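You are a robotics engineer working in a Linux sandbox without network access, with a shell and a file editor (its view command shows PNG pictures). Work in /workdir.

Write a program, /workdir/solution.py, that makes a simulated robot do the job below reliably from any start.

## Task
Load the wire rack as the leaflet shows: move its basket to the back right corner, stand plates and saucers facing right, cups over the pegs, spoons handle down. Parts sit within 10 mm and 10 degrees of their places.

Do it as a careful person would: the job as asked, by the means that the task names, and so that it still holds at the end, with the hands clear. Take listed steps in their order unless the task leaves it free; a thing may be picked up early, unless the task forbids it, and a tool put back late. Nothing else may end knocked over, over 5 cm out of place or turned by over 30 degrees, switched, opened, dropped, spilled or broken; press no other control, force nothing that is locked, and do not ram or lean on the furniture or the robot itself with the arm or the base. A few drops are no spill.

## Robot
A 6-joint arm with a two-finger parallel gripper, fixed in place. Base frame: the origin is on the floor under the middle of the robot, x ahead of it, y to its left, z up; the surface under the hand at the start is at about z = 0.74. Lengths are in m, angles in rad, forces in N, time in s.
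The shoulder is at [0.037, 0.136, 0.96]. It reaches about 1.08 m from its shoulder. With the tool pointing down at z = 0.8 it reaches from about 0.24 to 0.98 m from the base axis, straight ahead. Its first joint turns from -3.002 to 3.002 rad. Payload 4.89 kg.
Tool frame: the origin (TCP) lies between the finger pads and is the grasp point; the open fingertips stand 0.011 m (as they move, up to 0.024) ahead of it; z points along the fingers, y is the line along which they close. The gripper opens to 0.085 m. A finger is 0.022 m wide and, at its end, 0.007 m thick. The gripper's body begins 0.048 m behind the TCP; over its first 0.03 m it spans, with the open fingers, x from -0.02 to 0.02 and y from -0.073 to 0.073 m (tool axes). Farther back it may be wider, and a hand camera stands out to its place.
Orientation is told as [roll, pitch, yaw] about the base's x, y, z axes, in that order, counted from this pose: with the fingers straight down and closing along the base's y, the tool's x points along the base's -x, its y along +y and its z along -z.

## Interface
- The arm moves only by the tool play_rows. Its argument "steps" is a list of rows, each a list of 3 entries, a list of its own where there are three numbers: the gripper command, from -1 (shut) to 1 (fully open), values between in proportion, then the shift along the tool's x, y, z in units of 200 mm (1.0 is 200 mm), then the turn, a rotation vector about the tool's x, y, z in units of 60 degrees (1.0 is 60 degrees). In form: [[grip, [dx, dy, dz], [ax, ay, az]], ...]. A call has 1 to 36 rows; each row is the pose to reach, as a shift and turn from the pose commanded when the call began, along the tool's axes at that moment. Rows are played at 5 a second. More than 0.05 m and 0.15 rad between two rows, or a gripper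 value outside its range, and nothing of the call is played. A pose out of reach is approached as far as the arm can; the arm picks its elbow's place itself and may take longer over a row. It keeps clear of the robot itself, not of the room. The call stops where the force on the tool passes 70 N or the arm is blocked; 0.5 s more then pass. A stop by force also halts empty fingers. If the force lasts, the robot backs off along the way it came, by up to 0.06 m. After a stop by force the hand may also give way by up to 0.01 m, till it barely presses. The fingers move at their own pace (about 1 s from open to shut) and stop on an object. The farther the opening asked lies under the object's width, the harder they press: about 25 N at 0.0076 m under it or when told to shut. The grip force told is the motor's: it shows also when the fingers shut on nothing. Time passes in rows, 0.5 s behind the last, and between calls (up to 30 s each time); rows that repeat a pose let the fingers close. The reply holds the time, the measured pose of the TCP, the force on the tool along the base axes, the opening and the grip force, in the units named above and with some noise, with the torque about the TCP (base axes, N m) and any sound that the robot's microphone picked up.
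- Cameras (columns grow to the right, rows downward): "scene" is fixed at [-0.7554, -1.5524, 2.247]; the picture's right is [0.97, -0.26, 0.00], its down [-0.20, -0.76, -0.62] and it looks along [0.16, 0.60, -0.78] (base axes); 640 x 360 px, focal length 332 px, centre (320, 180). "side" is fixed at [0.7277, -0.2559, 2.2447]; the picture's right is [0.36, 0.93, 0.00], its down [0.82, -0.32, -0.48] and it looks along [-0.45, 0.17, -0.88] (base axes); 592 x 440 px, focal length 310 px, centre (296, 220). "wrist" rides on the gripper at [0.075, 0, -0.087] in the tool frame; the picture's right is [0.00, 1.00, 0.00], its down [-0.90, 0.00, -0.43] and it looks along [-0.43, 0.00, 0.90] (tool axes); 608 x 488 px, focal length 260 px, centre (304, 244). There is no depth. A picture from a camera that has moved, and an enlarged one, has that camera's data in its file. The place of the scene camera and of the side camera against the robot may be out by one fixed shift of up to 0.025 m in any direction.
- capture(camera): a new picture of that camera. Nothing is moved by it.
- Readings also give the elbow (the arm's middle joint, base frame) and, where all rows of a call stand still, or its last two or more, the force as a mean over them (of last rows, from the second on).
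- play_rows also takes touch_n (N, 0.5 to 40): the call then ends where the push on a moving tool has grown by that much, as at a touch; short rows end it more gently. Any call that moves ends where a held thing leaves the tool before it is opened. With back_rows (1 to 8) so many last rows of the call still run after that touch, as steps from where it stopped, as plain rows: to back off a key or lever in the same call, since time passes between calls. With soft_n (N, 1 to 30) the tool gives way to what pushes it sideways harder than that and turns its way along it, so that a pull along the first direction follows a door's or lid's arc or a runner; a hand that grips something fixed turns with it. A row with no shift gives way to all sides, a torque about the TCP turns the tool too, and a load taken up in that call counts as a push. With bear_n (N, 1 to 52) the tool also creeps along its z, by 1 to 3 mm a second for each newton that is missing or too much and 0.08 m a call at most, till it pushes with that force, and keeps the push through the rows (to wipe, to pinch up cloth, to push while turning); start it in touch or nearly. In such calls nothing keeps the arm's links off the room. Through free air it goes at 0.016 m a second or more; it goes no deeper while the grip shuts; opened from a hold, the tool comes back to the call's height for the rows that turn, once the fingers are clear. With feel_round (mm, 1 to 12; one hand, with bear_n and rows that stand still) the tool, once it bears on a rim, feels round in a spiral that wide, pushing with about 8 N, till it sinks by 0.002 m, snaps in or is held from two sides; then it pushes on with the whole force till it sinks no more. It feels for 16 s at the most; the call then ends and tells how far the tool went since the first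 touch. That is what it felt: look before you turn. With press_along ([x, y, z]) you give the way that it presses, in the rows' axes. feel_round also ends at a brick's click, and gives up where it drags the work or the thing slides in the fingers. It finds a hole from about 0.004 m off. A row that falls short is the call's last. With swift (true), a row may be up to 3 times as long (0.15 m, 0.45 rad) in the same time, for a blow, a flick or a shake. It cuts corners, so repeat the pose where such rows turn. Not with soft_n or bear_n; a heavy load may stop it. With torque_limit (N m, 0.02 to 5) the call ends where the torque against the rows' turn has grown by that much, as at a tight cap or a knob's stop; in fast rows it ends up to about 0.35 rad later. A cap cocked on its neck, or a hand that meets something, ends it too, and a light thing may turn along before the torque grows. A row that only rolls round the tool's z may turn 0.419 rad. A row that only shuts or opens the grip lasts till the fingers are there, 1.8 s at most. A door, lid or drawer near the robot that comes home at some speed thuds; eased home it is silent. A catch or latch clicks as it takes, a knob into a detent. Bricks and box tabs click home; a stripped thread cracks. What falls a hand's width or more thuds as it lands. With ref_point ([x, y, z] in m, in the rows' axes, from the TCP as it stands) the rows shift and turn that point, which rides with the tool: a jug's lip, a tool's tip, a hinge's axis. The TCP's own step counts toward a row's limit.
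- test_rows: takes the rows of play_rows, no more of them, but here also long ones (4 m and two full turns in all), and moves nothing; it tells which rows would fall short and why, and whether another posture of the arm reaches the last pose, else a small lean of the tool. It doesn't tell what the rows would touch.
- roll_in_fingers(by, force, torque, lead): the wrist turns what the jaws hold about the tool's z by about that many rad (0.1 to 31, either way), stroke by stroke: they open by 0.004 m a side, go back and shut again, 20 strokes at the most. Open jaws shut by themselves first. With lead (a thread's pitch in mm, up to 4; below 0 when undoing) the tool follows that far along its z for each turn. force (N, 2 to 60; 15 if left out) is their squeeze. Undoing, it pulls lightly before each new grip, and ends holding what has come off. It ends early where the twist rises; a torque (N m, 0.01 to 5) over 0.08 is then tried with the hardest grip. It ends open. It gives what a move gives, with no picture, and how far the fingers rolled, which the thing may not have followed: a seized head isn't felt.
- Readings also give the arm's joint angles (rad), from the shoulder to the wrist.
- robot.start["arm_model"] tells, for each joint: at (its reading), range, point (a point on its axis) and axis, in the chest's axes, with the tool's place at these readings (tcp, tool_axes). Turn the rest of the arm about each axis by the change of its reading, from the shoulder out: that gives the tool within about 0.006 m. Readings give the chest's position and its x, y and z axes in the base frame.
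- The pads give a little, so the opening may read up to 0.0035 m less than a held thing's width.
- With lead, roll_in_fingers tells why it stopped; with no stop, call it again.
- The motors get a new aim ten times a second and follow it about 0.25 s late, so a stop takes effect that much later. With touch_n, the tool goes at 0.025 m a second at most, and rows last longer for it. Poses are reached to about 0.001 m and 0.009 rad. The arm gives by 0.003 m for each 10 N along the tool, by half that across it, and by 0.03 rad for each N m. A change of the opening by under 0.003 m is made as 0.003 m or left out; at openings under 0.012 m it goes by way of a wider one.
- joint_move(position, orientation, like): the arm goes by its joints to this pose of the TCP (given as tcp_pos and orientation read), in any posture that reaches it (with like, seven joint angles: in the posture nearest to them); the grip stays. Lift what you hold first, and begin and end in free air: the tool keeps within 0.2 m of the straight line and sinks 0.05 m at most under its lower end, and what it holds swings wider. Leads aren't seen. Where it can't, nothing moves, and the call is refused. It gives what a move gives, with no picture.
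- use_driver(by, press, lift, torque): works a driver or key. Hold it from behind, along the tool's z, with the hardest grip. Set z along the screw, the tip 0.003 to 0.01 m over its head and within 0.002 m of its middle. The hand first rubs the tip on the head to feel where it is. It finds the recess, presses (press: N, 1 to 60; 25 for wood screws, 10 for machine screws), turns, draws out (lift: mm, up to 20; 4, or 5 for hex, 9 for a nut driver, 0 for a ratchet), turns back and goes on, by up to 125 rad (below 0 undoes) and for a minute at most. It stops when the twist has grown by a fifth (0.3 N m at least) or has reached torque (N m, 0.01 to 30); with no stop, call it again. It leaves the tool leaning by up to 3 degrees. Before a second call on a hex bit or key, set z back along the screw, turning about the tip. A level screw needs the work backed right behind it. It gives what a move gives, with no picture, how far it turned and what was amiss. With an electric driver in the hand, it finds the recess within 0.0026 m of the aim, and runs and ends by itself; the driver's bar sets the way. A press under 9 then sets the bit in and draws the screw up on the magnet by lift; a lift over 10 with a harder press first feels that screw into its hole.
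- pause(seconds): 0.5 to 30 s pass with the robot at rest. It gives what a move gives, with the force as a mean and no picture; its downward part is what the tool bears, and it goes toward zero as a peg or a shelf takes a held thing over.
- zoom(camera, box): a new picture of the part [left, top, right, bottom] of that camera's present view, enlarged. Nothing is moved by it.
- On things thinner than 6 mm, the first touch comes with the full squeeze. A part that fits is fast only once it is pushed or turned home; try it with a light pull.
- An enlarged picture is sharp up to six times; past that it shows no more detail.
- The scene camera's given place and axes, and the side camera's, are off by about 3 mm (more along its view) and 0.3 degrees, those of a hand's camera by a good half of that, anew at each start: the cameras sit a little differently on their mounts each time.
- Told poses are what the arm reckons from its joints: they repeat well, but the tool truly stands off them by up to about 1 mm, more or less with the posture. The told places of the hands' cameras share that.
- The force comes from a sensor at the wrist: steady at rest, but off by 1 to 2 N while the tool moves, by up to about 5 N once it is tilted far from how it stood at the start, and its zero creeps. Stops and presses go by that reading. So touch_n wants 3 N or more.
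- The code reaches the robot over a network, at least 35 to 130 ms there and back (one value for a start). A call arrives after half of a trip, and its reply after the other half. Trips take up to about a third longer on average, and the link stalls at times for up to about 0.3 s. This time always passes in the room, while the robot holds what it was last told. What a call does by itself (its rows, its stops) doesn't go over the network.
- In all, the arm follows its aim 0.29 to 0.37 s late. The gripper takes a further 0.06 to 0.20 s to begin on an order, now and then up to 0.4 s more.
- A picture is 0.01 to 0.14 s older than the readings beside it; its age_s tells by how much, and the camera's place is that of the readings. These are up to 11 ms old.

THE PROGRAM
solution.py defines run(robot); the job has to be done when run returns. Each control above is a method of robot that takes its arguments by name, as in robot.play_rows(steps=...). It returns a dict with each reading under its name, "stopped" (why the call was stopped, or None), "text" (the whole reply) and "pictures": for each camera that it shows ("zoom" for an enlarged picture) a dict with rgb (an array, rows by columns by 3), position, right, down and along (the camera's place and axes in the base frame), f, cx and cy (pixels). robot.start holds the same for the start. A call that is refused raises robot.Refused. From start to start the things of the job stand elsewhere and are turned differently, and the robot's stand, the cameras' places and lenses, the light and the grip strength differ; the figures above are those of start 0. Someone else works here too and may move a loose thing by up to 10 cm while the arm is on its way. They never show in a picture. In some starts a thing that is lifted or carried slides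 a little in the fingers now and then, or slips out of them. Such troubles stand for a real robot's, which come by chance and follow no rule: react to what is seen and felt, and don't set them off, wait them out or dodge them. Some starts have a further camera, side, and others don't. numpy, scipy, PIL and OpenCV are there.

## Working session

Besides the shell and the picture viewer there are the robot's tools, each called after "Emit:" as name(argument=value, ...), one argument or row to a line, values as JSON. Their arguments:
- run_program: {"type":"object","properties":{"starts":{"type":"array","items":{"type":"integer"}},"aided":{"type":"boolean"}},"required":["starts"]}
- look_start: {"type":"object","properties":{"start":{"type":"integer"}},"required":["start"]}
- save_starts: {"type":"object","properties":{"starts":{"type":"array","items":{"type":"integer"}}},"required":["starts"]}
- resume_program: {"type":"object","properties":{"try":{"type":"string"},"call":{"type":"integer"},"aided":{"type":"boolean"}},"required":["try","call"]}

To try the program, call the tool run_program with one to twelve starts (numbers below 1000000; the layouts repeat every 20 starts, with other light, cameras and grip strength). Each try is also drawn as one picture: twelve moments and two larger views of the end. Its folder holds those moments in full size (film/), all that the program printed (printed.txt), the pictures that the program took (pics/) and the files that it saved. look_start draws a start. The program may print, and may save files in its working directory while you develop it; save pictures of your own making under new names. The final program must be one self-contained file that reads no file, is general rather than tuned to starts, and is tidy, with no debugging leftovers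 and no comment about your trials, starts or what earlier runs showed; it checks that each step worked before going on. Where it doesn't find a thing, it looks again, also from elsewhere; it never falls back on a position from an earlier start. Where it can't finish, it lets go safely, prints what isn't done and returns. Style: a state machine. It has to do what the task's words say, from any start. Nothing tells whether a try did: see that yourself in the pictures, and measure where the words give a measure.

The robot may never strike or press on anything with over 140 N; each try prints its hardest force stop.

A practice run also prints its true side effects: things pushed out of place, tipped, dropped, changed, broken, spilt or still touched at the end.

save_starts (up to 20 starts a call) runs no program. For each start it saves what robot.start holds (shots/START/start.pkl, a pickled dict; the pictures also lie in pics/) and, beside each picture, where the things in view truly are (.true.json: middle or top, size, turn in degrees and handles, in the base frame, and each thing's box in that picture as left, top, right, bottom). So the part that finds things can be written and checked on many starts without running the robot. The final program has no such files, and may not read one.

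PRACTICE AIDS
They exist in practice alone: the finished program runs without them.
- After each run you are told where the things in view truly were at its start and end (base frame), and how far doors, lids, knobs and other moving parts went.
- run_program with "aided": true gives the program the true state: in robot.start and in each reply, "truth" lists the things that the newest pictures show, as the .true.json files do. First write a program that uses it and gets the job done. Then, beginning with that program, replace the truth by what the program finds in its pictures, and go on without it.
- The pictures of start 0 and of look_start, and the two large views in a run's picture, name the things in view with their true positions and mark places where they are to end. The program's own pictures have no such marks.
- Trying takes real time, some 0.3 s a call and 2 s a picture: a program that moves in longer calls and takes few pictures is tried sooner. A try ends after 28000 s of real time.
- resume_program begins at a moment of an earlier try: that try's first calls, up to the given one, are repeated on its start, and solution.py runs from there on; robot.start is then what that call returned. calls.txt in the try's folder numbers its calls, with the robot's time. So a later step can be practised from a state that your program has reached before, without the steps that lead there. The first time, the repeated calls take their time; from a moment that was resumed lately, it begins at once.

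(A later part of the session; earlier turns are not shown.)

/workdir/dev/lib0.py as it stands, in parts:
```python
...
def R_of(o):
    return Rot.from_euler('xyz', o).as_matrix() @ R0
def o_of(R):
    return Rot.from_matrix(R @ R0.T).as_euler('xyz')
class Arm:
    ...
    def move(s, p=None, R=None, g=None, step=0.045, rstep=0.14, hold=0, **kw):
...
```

View /workdir/runs/003_start0/film.png

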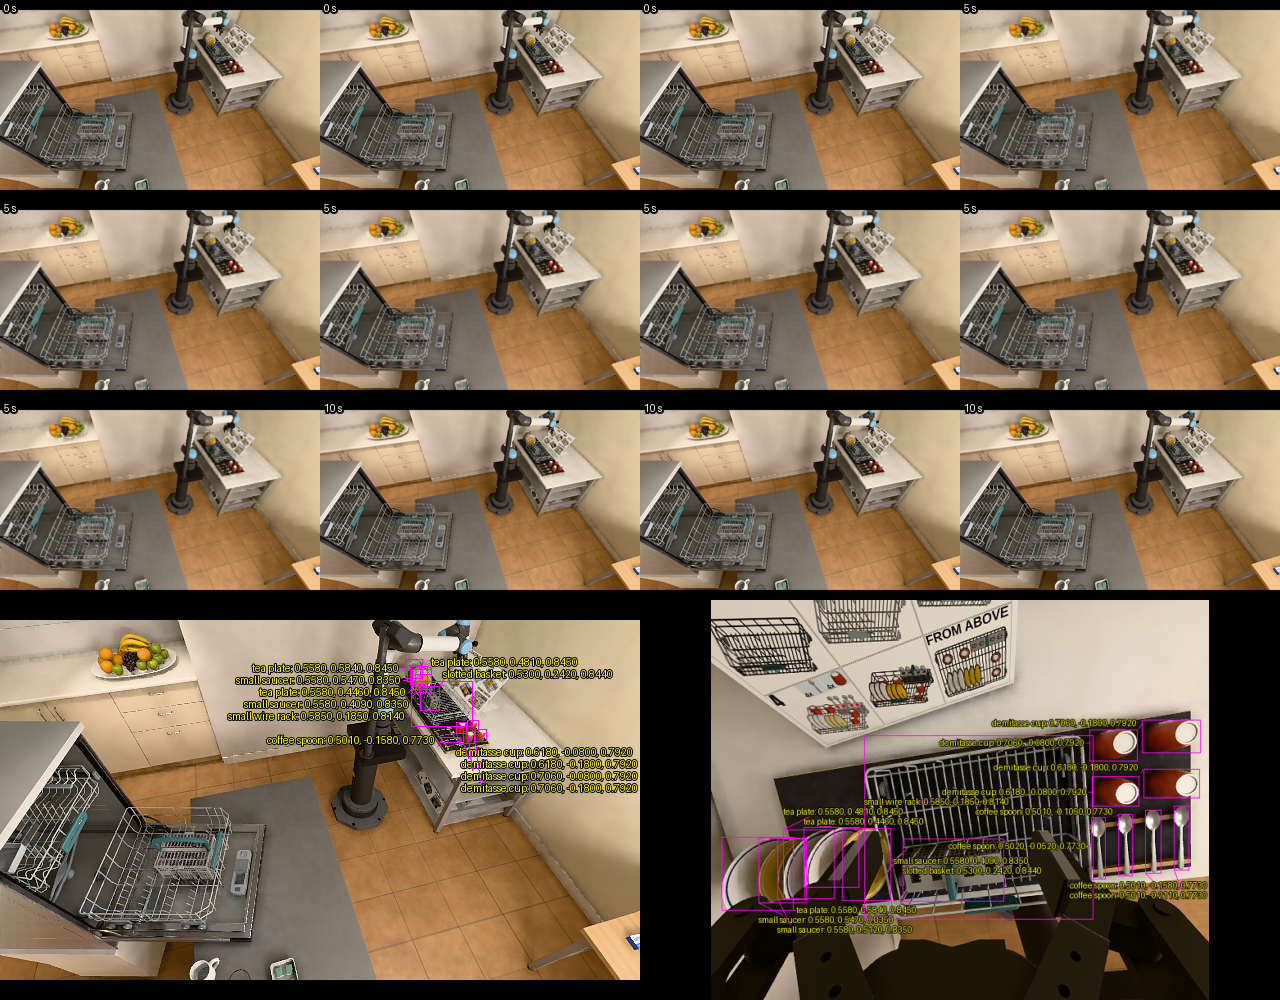

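```bash
cd /workdir; python3 -c "
from PIL import Image
im=Image.new('RGB',(608*2,488*2))
for i,n in enumerate(['002','005','007','009']):
    im.paste(Image.open(f'runs/003_start0/pics/{n}_wrist.png'),((i%2)*608,(i//2)*488))
im.save('/tmp/m.png')
print(Image.open('runs/003_start0/pics/010_zoom.png').size)
"; cat runs/003_start0/pics/010_zoom.json runs/003_start0/pics/009_wrist.json
```

```text
(608, 488)
{"position": [0.7052, 0.1872, 1.206], "right": [-0.1483, -0.9878, -0.0487], "down": [-0.9786, 0.1395, 0.1509], "along": [-0.1422, 0.07, -0.9874], "f": 394.6, "cx": 310.1, "cy": 370.9, "age_s": 0.033}{"position": [0.7052, 0.1871, 1.206], "right": [-0.1483, -0.9878, -0.0486], "down": [-0.9786, 0.1395, 0.1514], "along": [-0.1427, 0.0701, -0.9873], "f": 259.6, "cx": 304.0, "cy": 244.0, "age_s": 0.043}
```

View /tmp/m.png

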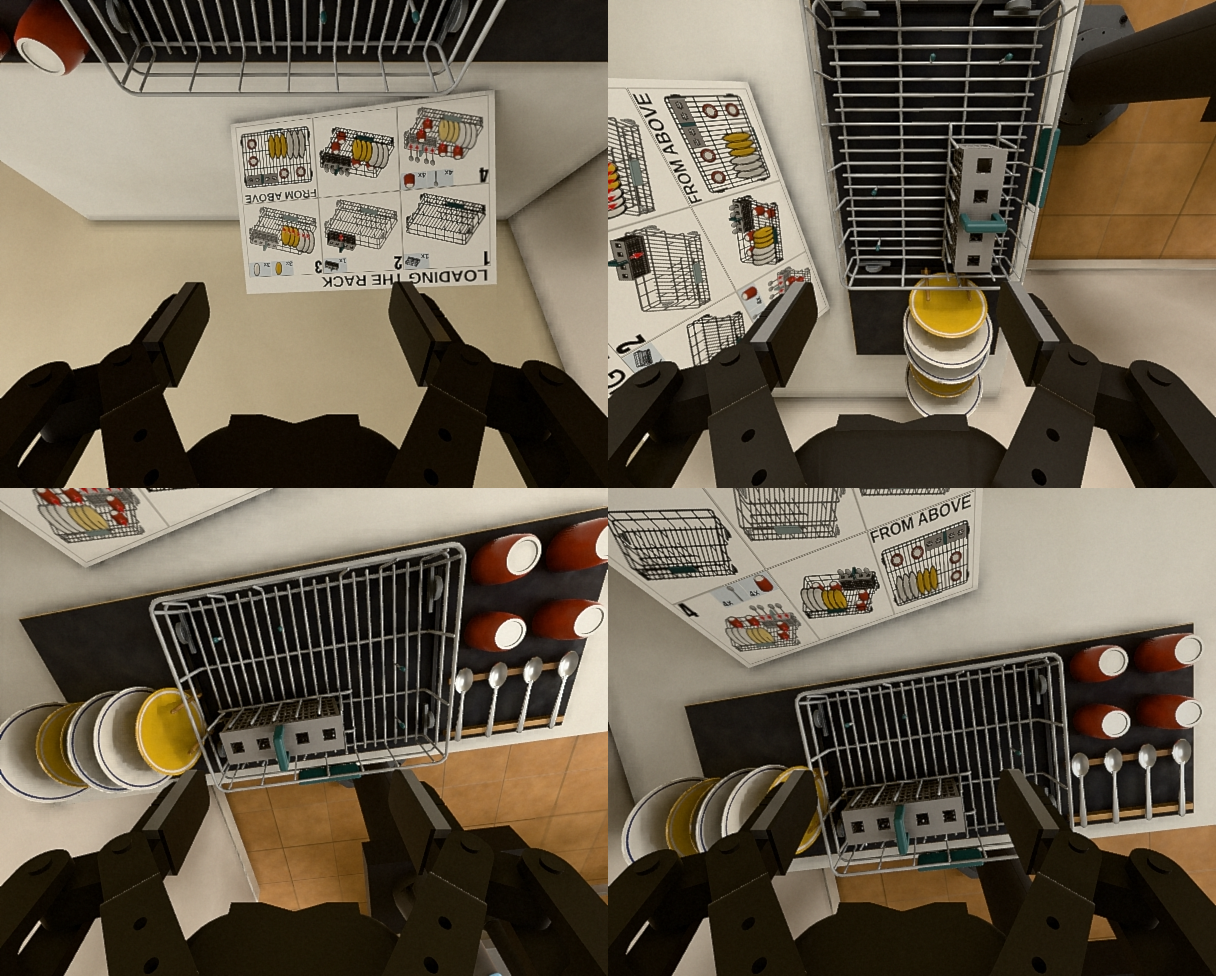

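```bash
cd /workdir; cat dev/lib0.py > solution.py; cat >> solution.py <<'EOF'
def run(robot):
    a = Arm(robot)
    shots = {}
    def snap(name, box=None):
        r = robot.capture(camera='wrist') if box is None else robot.zoom(camera='wrist', box=box)
        shots[name] = r
    # leaflet
    r = a.move([0.65, 0.2, 1.1], R_of([0, -0.7, 0]), hold=2)
    snap('leaf0')
    for i,(x,y) in enumerate([(447,235),(360,235),(280,238),(447,143),(358,150),(277,160)]):
        snap(f'p{i}', [x-66,y-53,x+66,y+53])
    # rack from above
    a.move([0.585+0.03, 0.185, 1.08], R_of([0, 0.44, 0]), hold=2)
    snap('top')
    for i,(x,y) in enumerate([(200,170),(400,170),(200,300),(400,300)]):
        snap(f't{i}', [x-125,y-100,x+125,y+100])
    pickle.dump(shots, open('shots.pkl', 'wb'))
EOF
```

```text
(no output)
```

Emit:
run_program(
  starts=[0],
  aided=true,
)

```text
start 0: the program ran to its end; ended at 6 s after 14 calls; force stops 0; side effects: none; picture: runs/004_start0/film.png
truly, at the start (base frame, m): slotted basket middle [0.53, 0.242, 0.844], turned -90.0 degrees; tea plate middle [0.558, 0.446, 0.845], turned -90.0 degrees; tea plate middle [0.558, 0.584, 0.845], turned -90.0 degrees; tea plate middle [0.558, 0.481, 0.845], turned -90.0 degrees; small saucer middle [0.558, 0.409, 0.835], turned -90.0 degrees; small saucer middle [0.558, 0.547, 0.835], turned -90.0 degrees; small saucer middle [0.558, 0.512, 0.835], turned -90.0 degrees; demitasse cup middle [0.618, -0.08, 0.792], turned -90.0 degrees; coffee spoon middle [0.502, -0.052, 0.773], turned 0.0 degrees; demitasse cup middle [0.618, -0.18, 0.792], turned -90.0 degrees; coffee spoon middle [0.501, -0.105, 0.773], turned 0.0 degrees; demitasse cup middle [0.706, -0.08, 0.792],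 turned -90.0 degrees; coffee spoon middle [0.501, -0.158, 0.773], turned 0.0 degrees; demitasse cup middle [0.706, -0.18, 0.792], turned -90.0 degrees; coffee spoon middle [0.501, -0.211, 0.773], turned 0.0 degrees; small wire rack middle [0.585, 0.185, 0.814], turned -90.0 degrees
truly, at the end (base frame, m): slotted basket middle [0.53, 0.242, 0.844], turned -90.0 degrees; tea plate middle [0.558, 0.446, 0.845], turned -90.0 degrees; tea plate middle [0.558, 0.584, 0.845], turned -90.0 degrees; tea plate middle [0.558, 0.481, 0.845], turned -90.0 degrees; small saucer middle [0.558, 0.409, 0.835], turned -90.0 degrees; small saucer middle [0.558, 0.547, 0.835], turned -90.0 degrees; small saucer middle [0.558, 0.512, 0.835], turned -90.0 degrees; demitasse cup middle [0.618, -0.08, 0.792], turned -90.0 degrees; coffee spoon middle [0.502, -0.052, 0.773], turned 0.0 degrees; demitasse cup middle [0.618, -0.18, 0.792], turned -90.0 degrees; coffee spoon middle [0.501, -0.105, 0.773], turned 0.0 degrees; demitasse cup middle [0.706, -0.08, 0.792], turned -90.0 degrees; coffee spoon middle [0.501, -0.158, 0.773], turned 0.0 degrees; demitasse cup middle [0.706, -0.18, 0.792], turned -90.0 degrees; coffee spoon middle [0.501, -0.211, 0.773], turned 0.0 degrees; small wire rack middle [0.585, 0.185, 0.814], turned -90.0 degrees
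```

```bash
cd /workdir; cat > dev/mont.py <<'EOF'
import sys, pickle, numpy as np
from PIL import Image, ImageDraw
def pic(r):
    if 'rgb' in r: return r
    p=r['pictures']; return p.get('zoom') or p.get('wrist')
def mont(ims, cols, out, names=None, scale=1):
    w=max(i.shape[1] for i in ims); h=max(i.shape[0] for i in ims)
    rows=(len(ims)+cols-1)//cols
    M=Image.new('RGB',(w*cols,h*rows))
    for k,i in enumerate(ims):
        M.paste(Image.fromarray(np.ascontiguousarray(i)),((k%cols)*w,(k//cols)*h))
        if names: ImageDraw.Draw(M).text(((k%cols)*w+3,(k//cols)*h+3),names[k],fill=(0,255,0))
    if scale!=1: M=M.resize((int(M.width*scale),int(M.height*scale)),Image.LANCZOS)
    M.save(out)
if __name__=='__main__':
    s=pickle.load(open(sys.argv[1],'rb'))
    cols=int(sys.argv[2]); names=sys.argv[3:] or list(s)
    ims=[pic(s[n.rstrip('!')])['rgb'] for n in names]
    ims=[i[::-1,::-1] if n.endswith('!') else i for i,n in zip(ims,names)]
    mont(ims,cols,'/tmp/m.png',names)
EOF
python3 dev/mont.py $(ls -d runs/*/ | tail -1)shots.pkl 3 'p0!' 'p1!' 'p2!' 'p3!' 'p4!' 'p5!'
```

```text
(no output)
```

View /tmp/m.png

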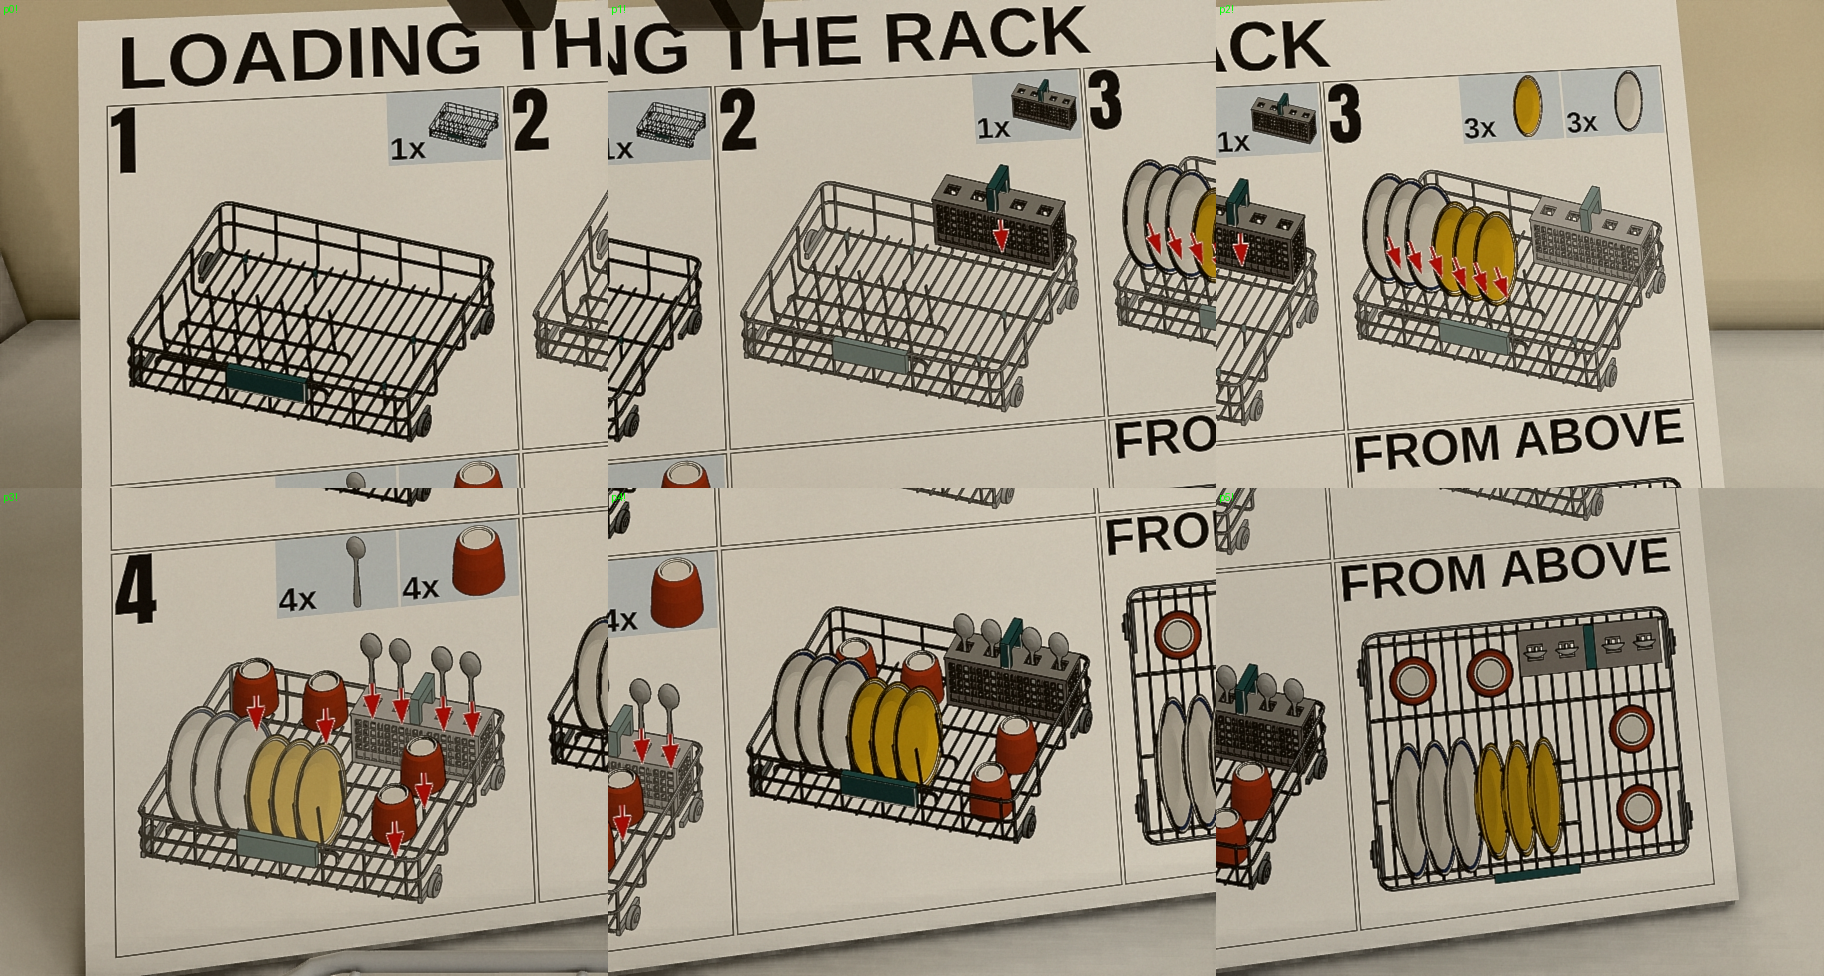

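```bash
cd /workdir; python3 dev/mont.py $(ls -d runs/*/ | tail -1)shots.pkl 3 'top!' 't3!' 't2!' 'leaf0!' 't1!' 't0!'
```

```text
(no output)
```

View /tmp/m.png

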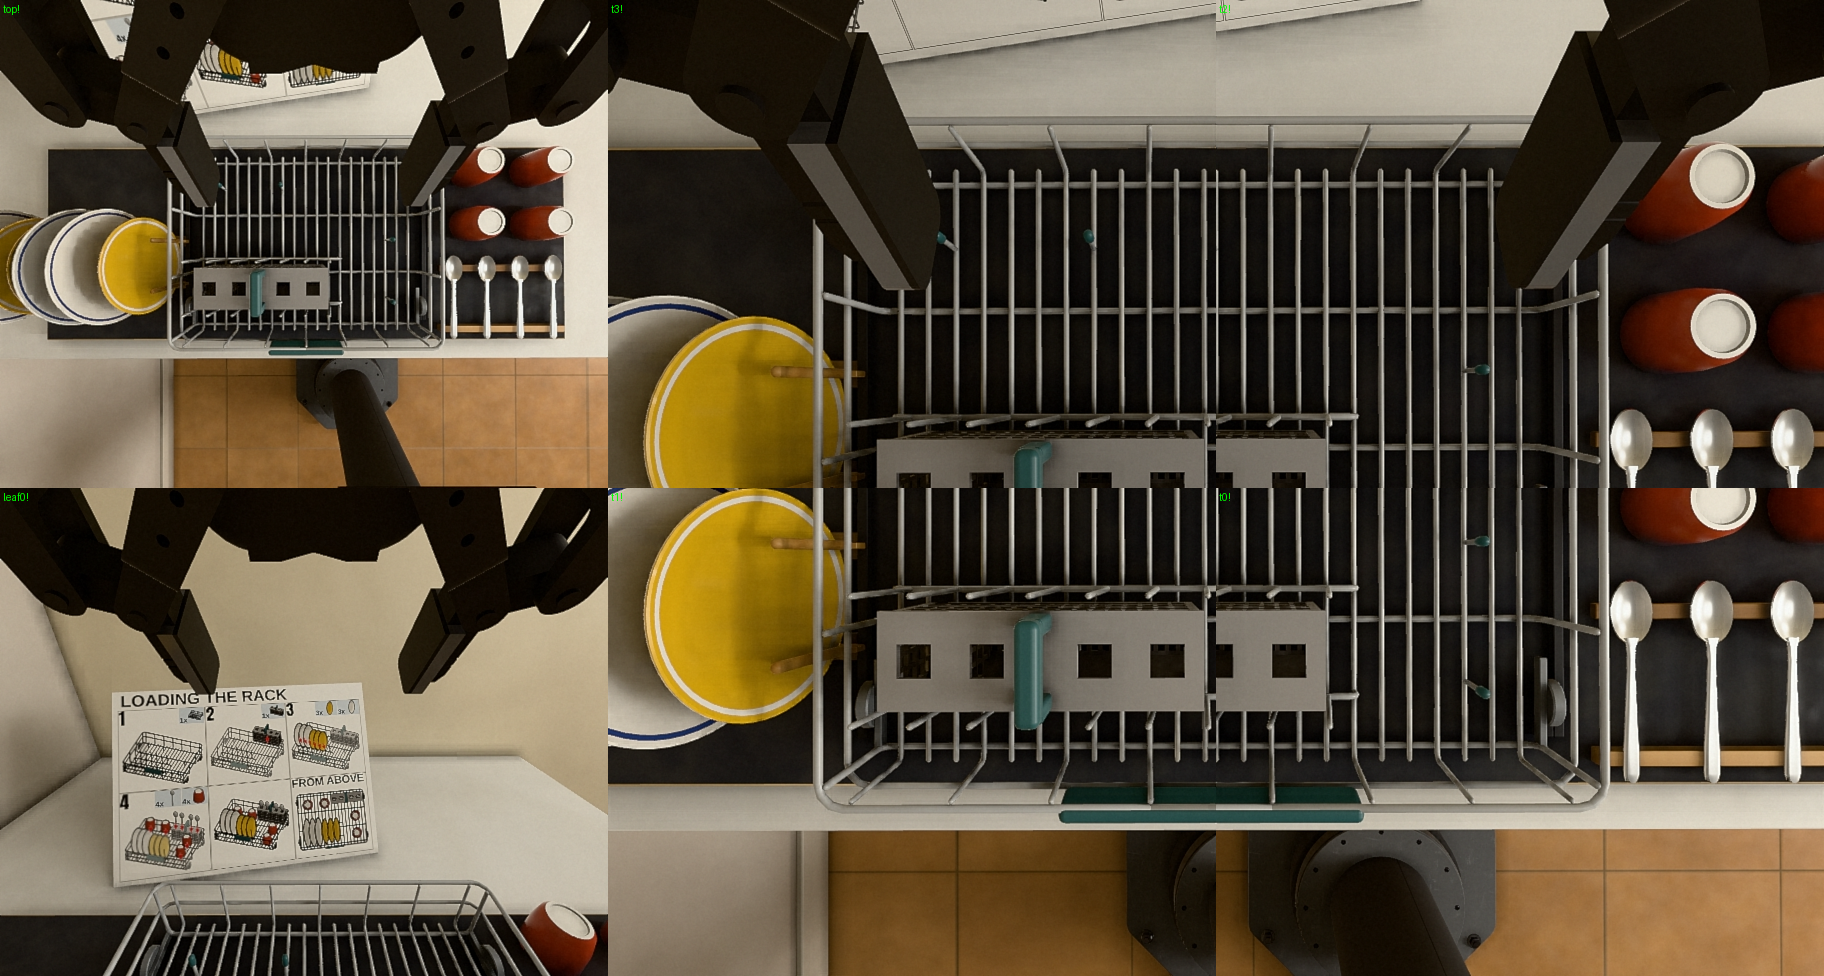

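```bash
cd /workdir; cat >> dev/lib0.py <<'EOF'
CAM_P = np.array([0.075, 0, -0.087])
_s, _c = 0.4286, 0.9035
CAM_R = np.array([[0, 1, 0], [-_c, 0, -_s], [-_s, 0, _c]]).T
def tool_for(cam, target, down_hint, above=0.3):
    """tool pose so that the camera is at cam and sees target `above` rad over the picture's middle"""
    al = np.array(target, float) - cam; al /= np.linalg.norm(al)
    dn = np.array(down_hint, float); dn -= al * (dn @ al); dn /= np.linalg.norm(dn)
    al, dn = al * np.cos(above) + dn * np.sin(above), dn * np.cos(above) - al * np.sin(above)
    Rc = np.array([np.cross(dn, al), dn, al]).T
    R = Rc @ CAM_R.T
    return np.array(cam) - R @ CAM_P, R
def proj(p, X):
    d = np.asarray(X, float) - p['position']
    z = d @ p['along']
    return np.stack([p['cx'] + p['f'] * (d @ p['right']) / z, p['cy'] + p['f'] * (d @ p['down']) / z], -1)
EOF
cat dev/lib0.py > solution.py; cat >> solution.py <<'EOF'
def run(robot):
    a = Arm(robot)
    shots = {}
    def view(name, cam, target, hint, zooms=(), above=0.3):
        p, R = tool_for(np.array(cam), target, hint, above)
        print(name, p.round(3), o_of(R).round(2))
        a.move([a.p[0], a.p[1], max(a.p[2], 1.05)])
        a.move([p[0], p[1], max(p[2], 1.05)], R)
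        r = a.move(p, R, hold=2)
        print(r['tcp_pos'], r['orientation'], r['joint angles'])
        c = robot.capture(camera='wrist'); shots[name] = c
        for i, (X, k) in enumerate(zooms):
            u, v = proj(c['pictures']['wrist'], X)
            w, h = 304 / k, 244 / k
            u = np.clip(u, w, 608 - w); v = np.clip(v, h, 488 - h)
            shots[f'{name}{i}'] = robot.zoom(camera='wrist', box=[int(u - w), int(v - h), int(u + w), int(v + h)])
    view('L', [0.66, 0.19, 1.10], [0.83, 0.19, 0.80], [1, 0, 1], [])
    c = shots['L']
    for i, (x, y) in enumerate([(220, 130), (300,130), (400, 130), (520, 130)]):
        shots[f'L{i}'] = robot.zoom(camera='wrist', box=[x-88, y-70, x+88, y+70])
    view('B', [0.53, 0.242, 1.12], [0.53, 0.242, 0.88], [1, 0, 0], [([0.53, 0.242, 0.88], 2.5)])
    view('C', [0.38, 0.242, 1.02], [0.53, 0.242, 0.85], [1, 0, 1], [([0.53, 0.242, 0.84], 1.8)])
    view('P', [0.558, 0.54, 1.15], [0.558, 0.50, 0.85], [1, 0, 0], [([0.558, 0.50, 0.85], 2.5)])
    view('Q', [0.33, 0.50, 0.93], [0.558, 0.50, 0.83], [0, 0, 1], [([0.558, 0.50, 0.83], 2.0), ([0.558, 0.42, 0.83], 3.0)])
    view('S', [0.50, -0.13, 1.0], [0.50, -0.13, 0.77], [1, 0, 0], [([0.5, -0.13, 0.77], 2.5), ([0.5, -0.158, 0.77], 3.2)])
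    view('T', [0.56, -0.40, 0.86], [0.56, -0.2, 0.78], [0, 0, 1], [([0.5, -0.21, 0.775], 3.0), ([0.618, -0.18, 0.79], 5.0)])
    view('U', [0.50, 0.0, 1.05], [0.56, 0.1, 0.80], [1, 0, 0], [([0.56, 0.05, 0.80], 2.5)])
    pickle.dump(shots, open('shots.pkl', 'wb'))
EOF
```

```text
(no output)
```

Emit:
run_program(
  starts=[0],
  aided=true,
)

```text
start 0: the program ran to its end; ended at 45 s after 46 calls; force stops 0; side effects: none; picture: runs/005_start0/film.png
truly, at the start (base frame, m): slotted basket middle [0.53, 0.242, 0.844], turned -90.0 degrees; tea plate middle [0.558, 0.446, 0.845], turned -90.0 degrees; tea plate middle [0.558, 0.584, 0.845], turned -90.0 degrees; tea plate middle [0.558, 0.481, 0.845], turned -90.0 degrees; small saucer middle [0.558, 0.409, 0.835], turned -90.0 degrees; small saucer middle [0.558, 0.547, 0.835], turned -90.0 degrees; small saucer middle [0.558, 0.512, 0.835], turned -90.0 degrees; demitasse cup middle [0.618, -0.08, 0.792], turned -90.0 degrees; coffee spoon middle [0.502, -0.052, 0.773], turned 0.0 degrees; demitasse cup middle [0.618, -0.18, 0.792], turned -90.0 degrees; coffee spoon middle [0.501, -0.105, 0.773], turned 0.0 degrees; demitasse cup middle [0.706, -0.08, 0.792], turned -90.0 degrees; coffee spoon middle [0.501, -0.158, 0.773], turned 0.0 degrees; demitasse cup middle [0.706, -0.18, 0.792], turned -90.0 degrees; coffee spoon middle [0.501, -0.211, 0.773], turned 0.0 degrees; small wire rack middle [0.585, 0.185, 0.814], turned -90.0 degrees
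truly, at the end (base frame, m): slotted basket middle [0.53, 0.242, 0.844], turned -90.0 degrees; tea plate middle [0.558, 0.446, 0.845], turned -90.0 degrees; tea plate middle [0.558, 0.584, 0.845], turned -90.0 degrees; tea plate middle [0.558, 0.481, 0.845], turned -90.0 degrees; small saucer middle [0.558, 0.409, 0.835], turned -90.0 degrees; small saucer middle [0.558, 0.547, 0.835], turned -90.0 degrees; small saucer middle [0.558, 0.512, 0.835], turned -90.0 degrees; demitasse cup middle [0.618, -0.08, 0.792], turned -90.0 degrees; coffee spoon middle [0.502, -0.052, 0.773], turned 0.0 degrees; demitasse cup middle [0.618, -0.18, 0.792], turned -90.0 degrees; coffee spoon middle [0.501, -0.105, 0.773], turned 0.0 degrees; demitasse cup middle [0.706, -0.08, 0.792], turned -90.0 degrees; coffee spoon middle [0.501, -0.158, 0.773], turned 0.0 degrees; demitasse cup middle [0.706, -0.18, 0.792], turned -90.0 degrees; coffee spoon middle [0.501, -0.211, 0.773], turned 0.0 degrees; small wire rack middle [0.585, 0.185, 0.814], turned -90.0 degrees
L [0.762 0.19  1.046] [ 0.   -0.37  0.  ]
[0.7615, 0.1896, 1.0467] [0.002, -0.372, 0.002] [0.089, 0.387, 0.0, 1.487, 2.244, 1.6, 0.082]
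B [0.592 0.242 1.023] [0.   0.14 0.  ]
[0.5915, 0.2417, 1.0235] [-0.003, 0.147, 0.002] [0.185, 0.29, 0.0, 1.511, 1.656, 1.548, 0.182]
C [0.49  0.242 0.988] [ 0.   -0.58  0.  ]
[0.4903, 0.2417, 0.9887] [0.004, -0.578, 0.002] [0.321, -0.075, 0.0, 2.321, 2.803, 1.74, 0.271]
P [0.62  0.527 1.054] [-0.13  0.14 -0.02]
[0.6198, 0.5266, 1.0545] [-0.133, 0.142, -0.021] [0.588, 0.855, 0.0, 0.531, 1.192, 1.599, 0.602]
Q [0.443 0.5   0.948] [ 0.   -1.01  0.  ]
[0.4435, 0.4998, 0.948] [0.0, -1.012, 0.004] [0.972, 0.522, 0.0, 2.002, 3.259, 2.346, 0.658]
S [ 0.562 -0.13   0.903] [0.   0.14 0.  ]
[0.5614, -0.1305, 0.9042] [0.0, 0.141, 0.0] [-0.483, 0.257, 0.0, 1.895, 2.026, 1.637, -0.48]
T [ 0.56  -0.287  0.881] [ 0.   -1.05  1.57]
[0.56, -0.2873, 0.8823] [0.005, -1.047, 1.564] [-0.974, 0.749, 0.0, 1.314, 1.103, 1.061, -2.81]
U [0.581 0.03  0.975] [ 0.38 -0.07 -0.03]
[0.5814, 0.0297, 0.9751] [0.377, -0.073, -0.026] [-0.384, 0.091, 0.0, 1.948, 1.967, 1.194, -0.387]
```

```bash
cd /workdir; python3 dev/mont.py $(ls -d runs/*/ | tail -1)shots.pkl 3 'L!' 'L0!' 'L1!' 'B0!' 'C0!' 'P0!' 'Q0!' 'Q1!' 'S0!' 'T0!' 'T1!' 'U0!'
```

```text
(no output)
```

View /tmp/m.png

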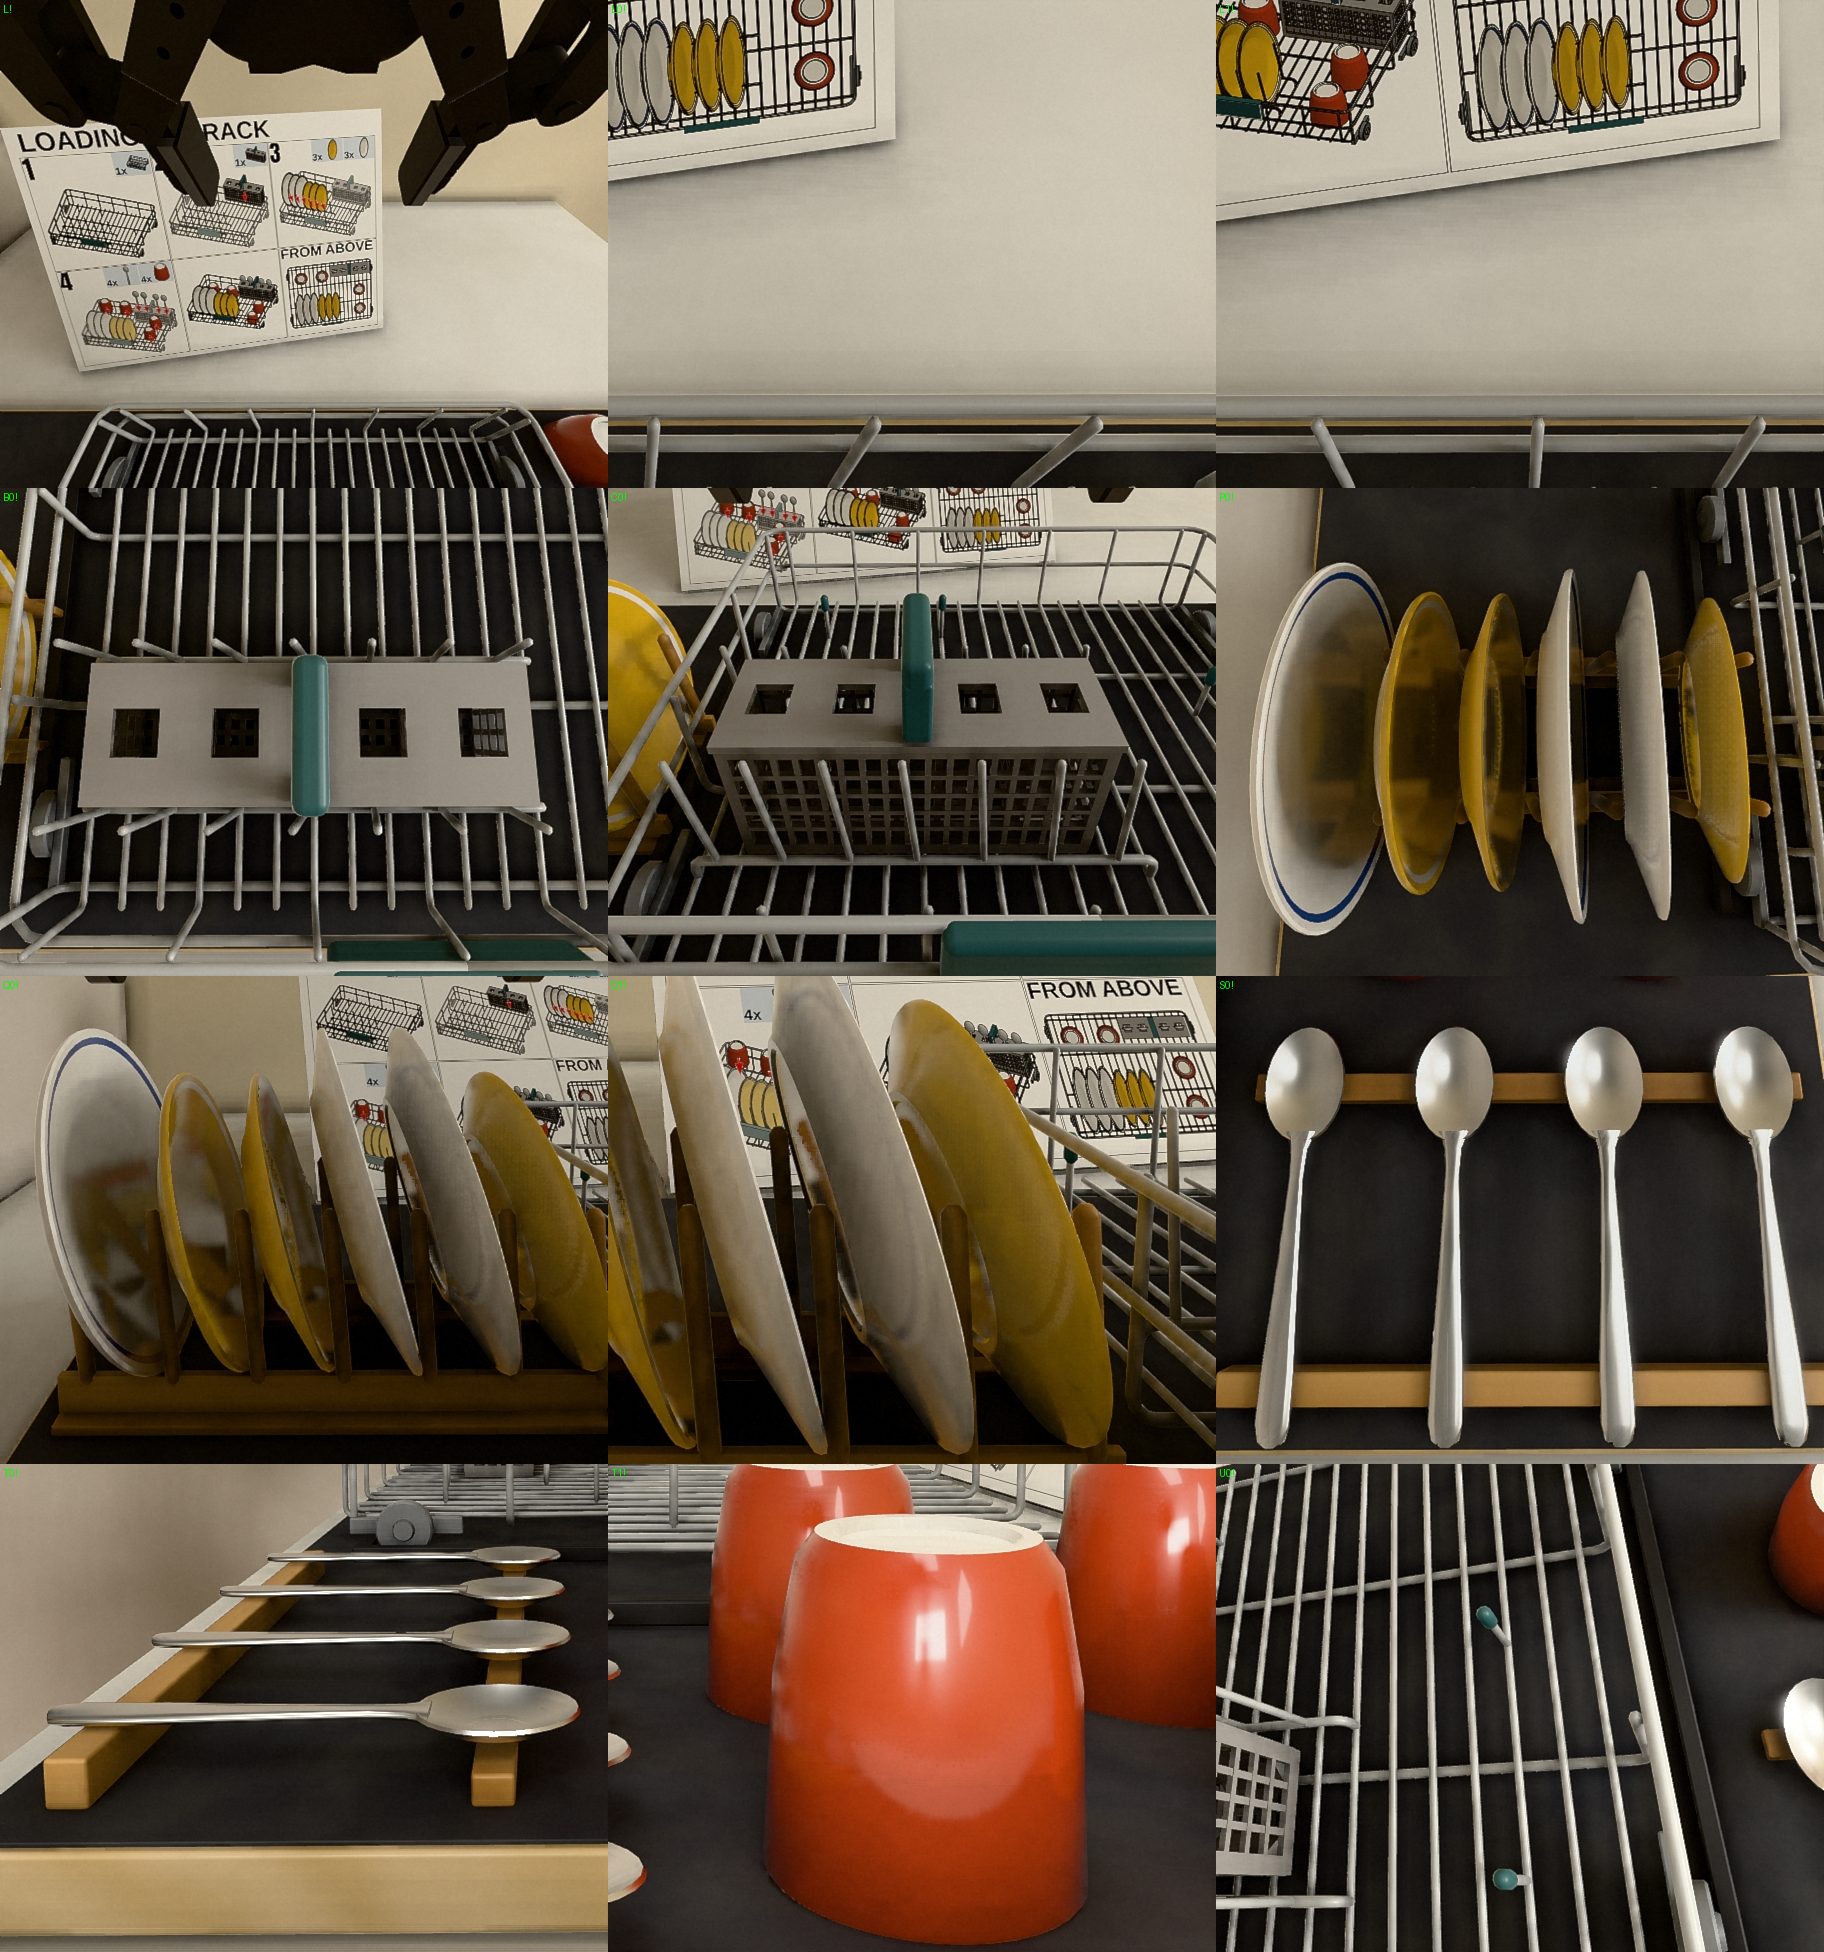

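```bash
cd /workdir; cat >> dev/lib0.py <<'EOF'
class Viewer:
    def __init__(s, robot, a): s.robot=robot; s.a=a; s.shots={}
    def snap(s, name, zooms=(), cam='wrist'):
        c = s.robot.capture(camera=cam); s.shots[name] = c
        P = c['pictures'][cam]; H, W = P['rgb'].shape[:2]
        for i, (X, k) in enumerate(zooms):
            u, v = proj(P, X) if len(X) == 3 else X
            w, h = W / 2 / k, H / 2 / k
            u = np.clip(u, w, W - w); v = np.clip(v, h, H - h)
            s.shots[f'{name}{i}'] = s.robot.zoom(camera=cam, box=[int(u - w), int(v - h), int(u + w), int(v + h)])
        return c
    def view(s, name, cam, target, hint, zooms=(), above=0.3):
        a = s.a
        p, R = tool_for(np.array(cam), target, hint, above)
        a.move([a.p[0], a.p[1], max(a.p[2], 1.05)])
        a.move([p[0], p[1], max(p[2], 1.05)], R)
        a.move(p, R, hold=2)
        return s.snap(name, zooms)
    def save(s): pickle.dump(s.shots, open('shots.pkl', 'wb'))
EOF
cat dev/lib0.py > solution.py; cat >> solution.py <<'EOF'
def run(robot):
    a = Arm(robot); v = Viewer(robot, a)
    v.view('L', [0.66, 0.19, 1.10], [0.83, 0.19, 0.80], [1, 0, 1], [((278,195),5.5),((375,190),5.5),((475,165),5.0)])
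    v.view('M', [0.74, 0.16, 0.99], [0.85, 0.16, 0.80], [1, 0, 1], [((304,180),2.5),((280,215),6.0)])
    v.save()
EOF
```

```text
(no output)
```

Emit:
run_program(
  starts=[0],
)

```text
start 0: the program ran to its end; ended at 9 s after 13 calls; force stops 0; side effects: none; picture: runs/006_start0/film.png
truly, at the start (base frame, m): slotted basket middle [0.53, 0.242, 0.844], turned -90.0 degrees; tea plate middle [0.558, 0.446, 0.845], turned -90.0 degrees; tea plate middle [0.558, 0.584, 0.845], turned -90.0 degrees; tea plate middle [0.558, 0.481, 0.845], turned -90.0 degrees; small saucer middle [0.558, 0.409, 0.835], turned -90.0 degrees; small saucer middle [0.558, 0.547, 0.835], turned -90.0 degrees; small saucer middle [0.558, 0.512, 0.835], turned -90.0 degrees; demitasse cup middle [0.618, -0.08, 0.792], turned -90.0 degrees; coffee spoon middle [0.502, -0.052, 0.773], turned 0.0 degrees; demitasse cup middle [0.618, -0.18, 0.792], turned -90.0 degrees; coffee spoon middle [0.501, -0.105, 0.773], turned 0.0 degrees; demitasse cup middle [0.706, -0.08, 0.792], turned -90.0 degrees; coffee spoon middle [0.501, -0.158, 0.773], turned 0.0 degrees; demitasse cup middle [0.706, -0.18, 0.792], turned -90.0 degrees; coffee spoon middle [0.501, -0.211, 0.773], turned 0.0 degrees; small wire rack middle [0.585, 0.185, 0.814], turned -90.0 degrees
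truly, at the end (base frame, m): slotted basket middle [0.53, 0.242, 0.844], turned -90.0 degrees; tea plate middle [0.558, 0.446, 0.845], turned -90.0 degrees; tea plate middle [0.558, 0.584, 0.845], turned -90.0 degrees; tea plate middle [0.558, 0.481, 0.845], turned -90.0 degrees; small saucer middle [0.558, 0.409, 0.835], turned -90.0 degrees; small saucer middle [0.558, 0.547, 0.835], turned -90.0 degrees; small saucer middle [0.558, 0.512, 0.835], turned -90.0 degrees; demitasse cup middle [0.618, -0.08, 0.792], turned -90.0 degrees; coffee spoon middle [0.502, -0.052, 0.773], turned 0.0 degrees; demitasse cup middle [0.618, -0.18, 0.792], turned -90.0 degrees; coffee spoon middle [0.501, -0.105, 0.773], turned 0.0 degrees; demitasse cup middle [0.706, -0.08, 0.792], turned -90.0 degrees; coffee spoon middle [0.501, -0.158, 0.773], turned 0.0 degrees; demitasse cup middle [0.706, -0.18, 0.792], turned -90.0 degrees; coffee spoon middle [0.501, -0.211, 0.773], turned 0.0 degrees; rack leaflet middle [0.922, 0.297, 0.873], turned -81.0 degrees
```

```bash
cd /workdir; python3 dev/mont.py $(ls -d runs/*/ | tail -1)shots.pkl 3 'L0!' 'L1!' 'L2!' 'M!' 'M0!' 'M1!'
```

```text
(no output)
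```

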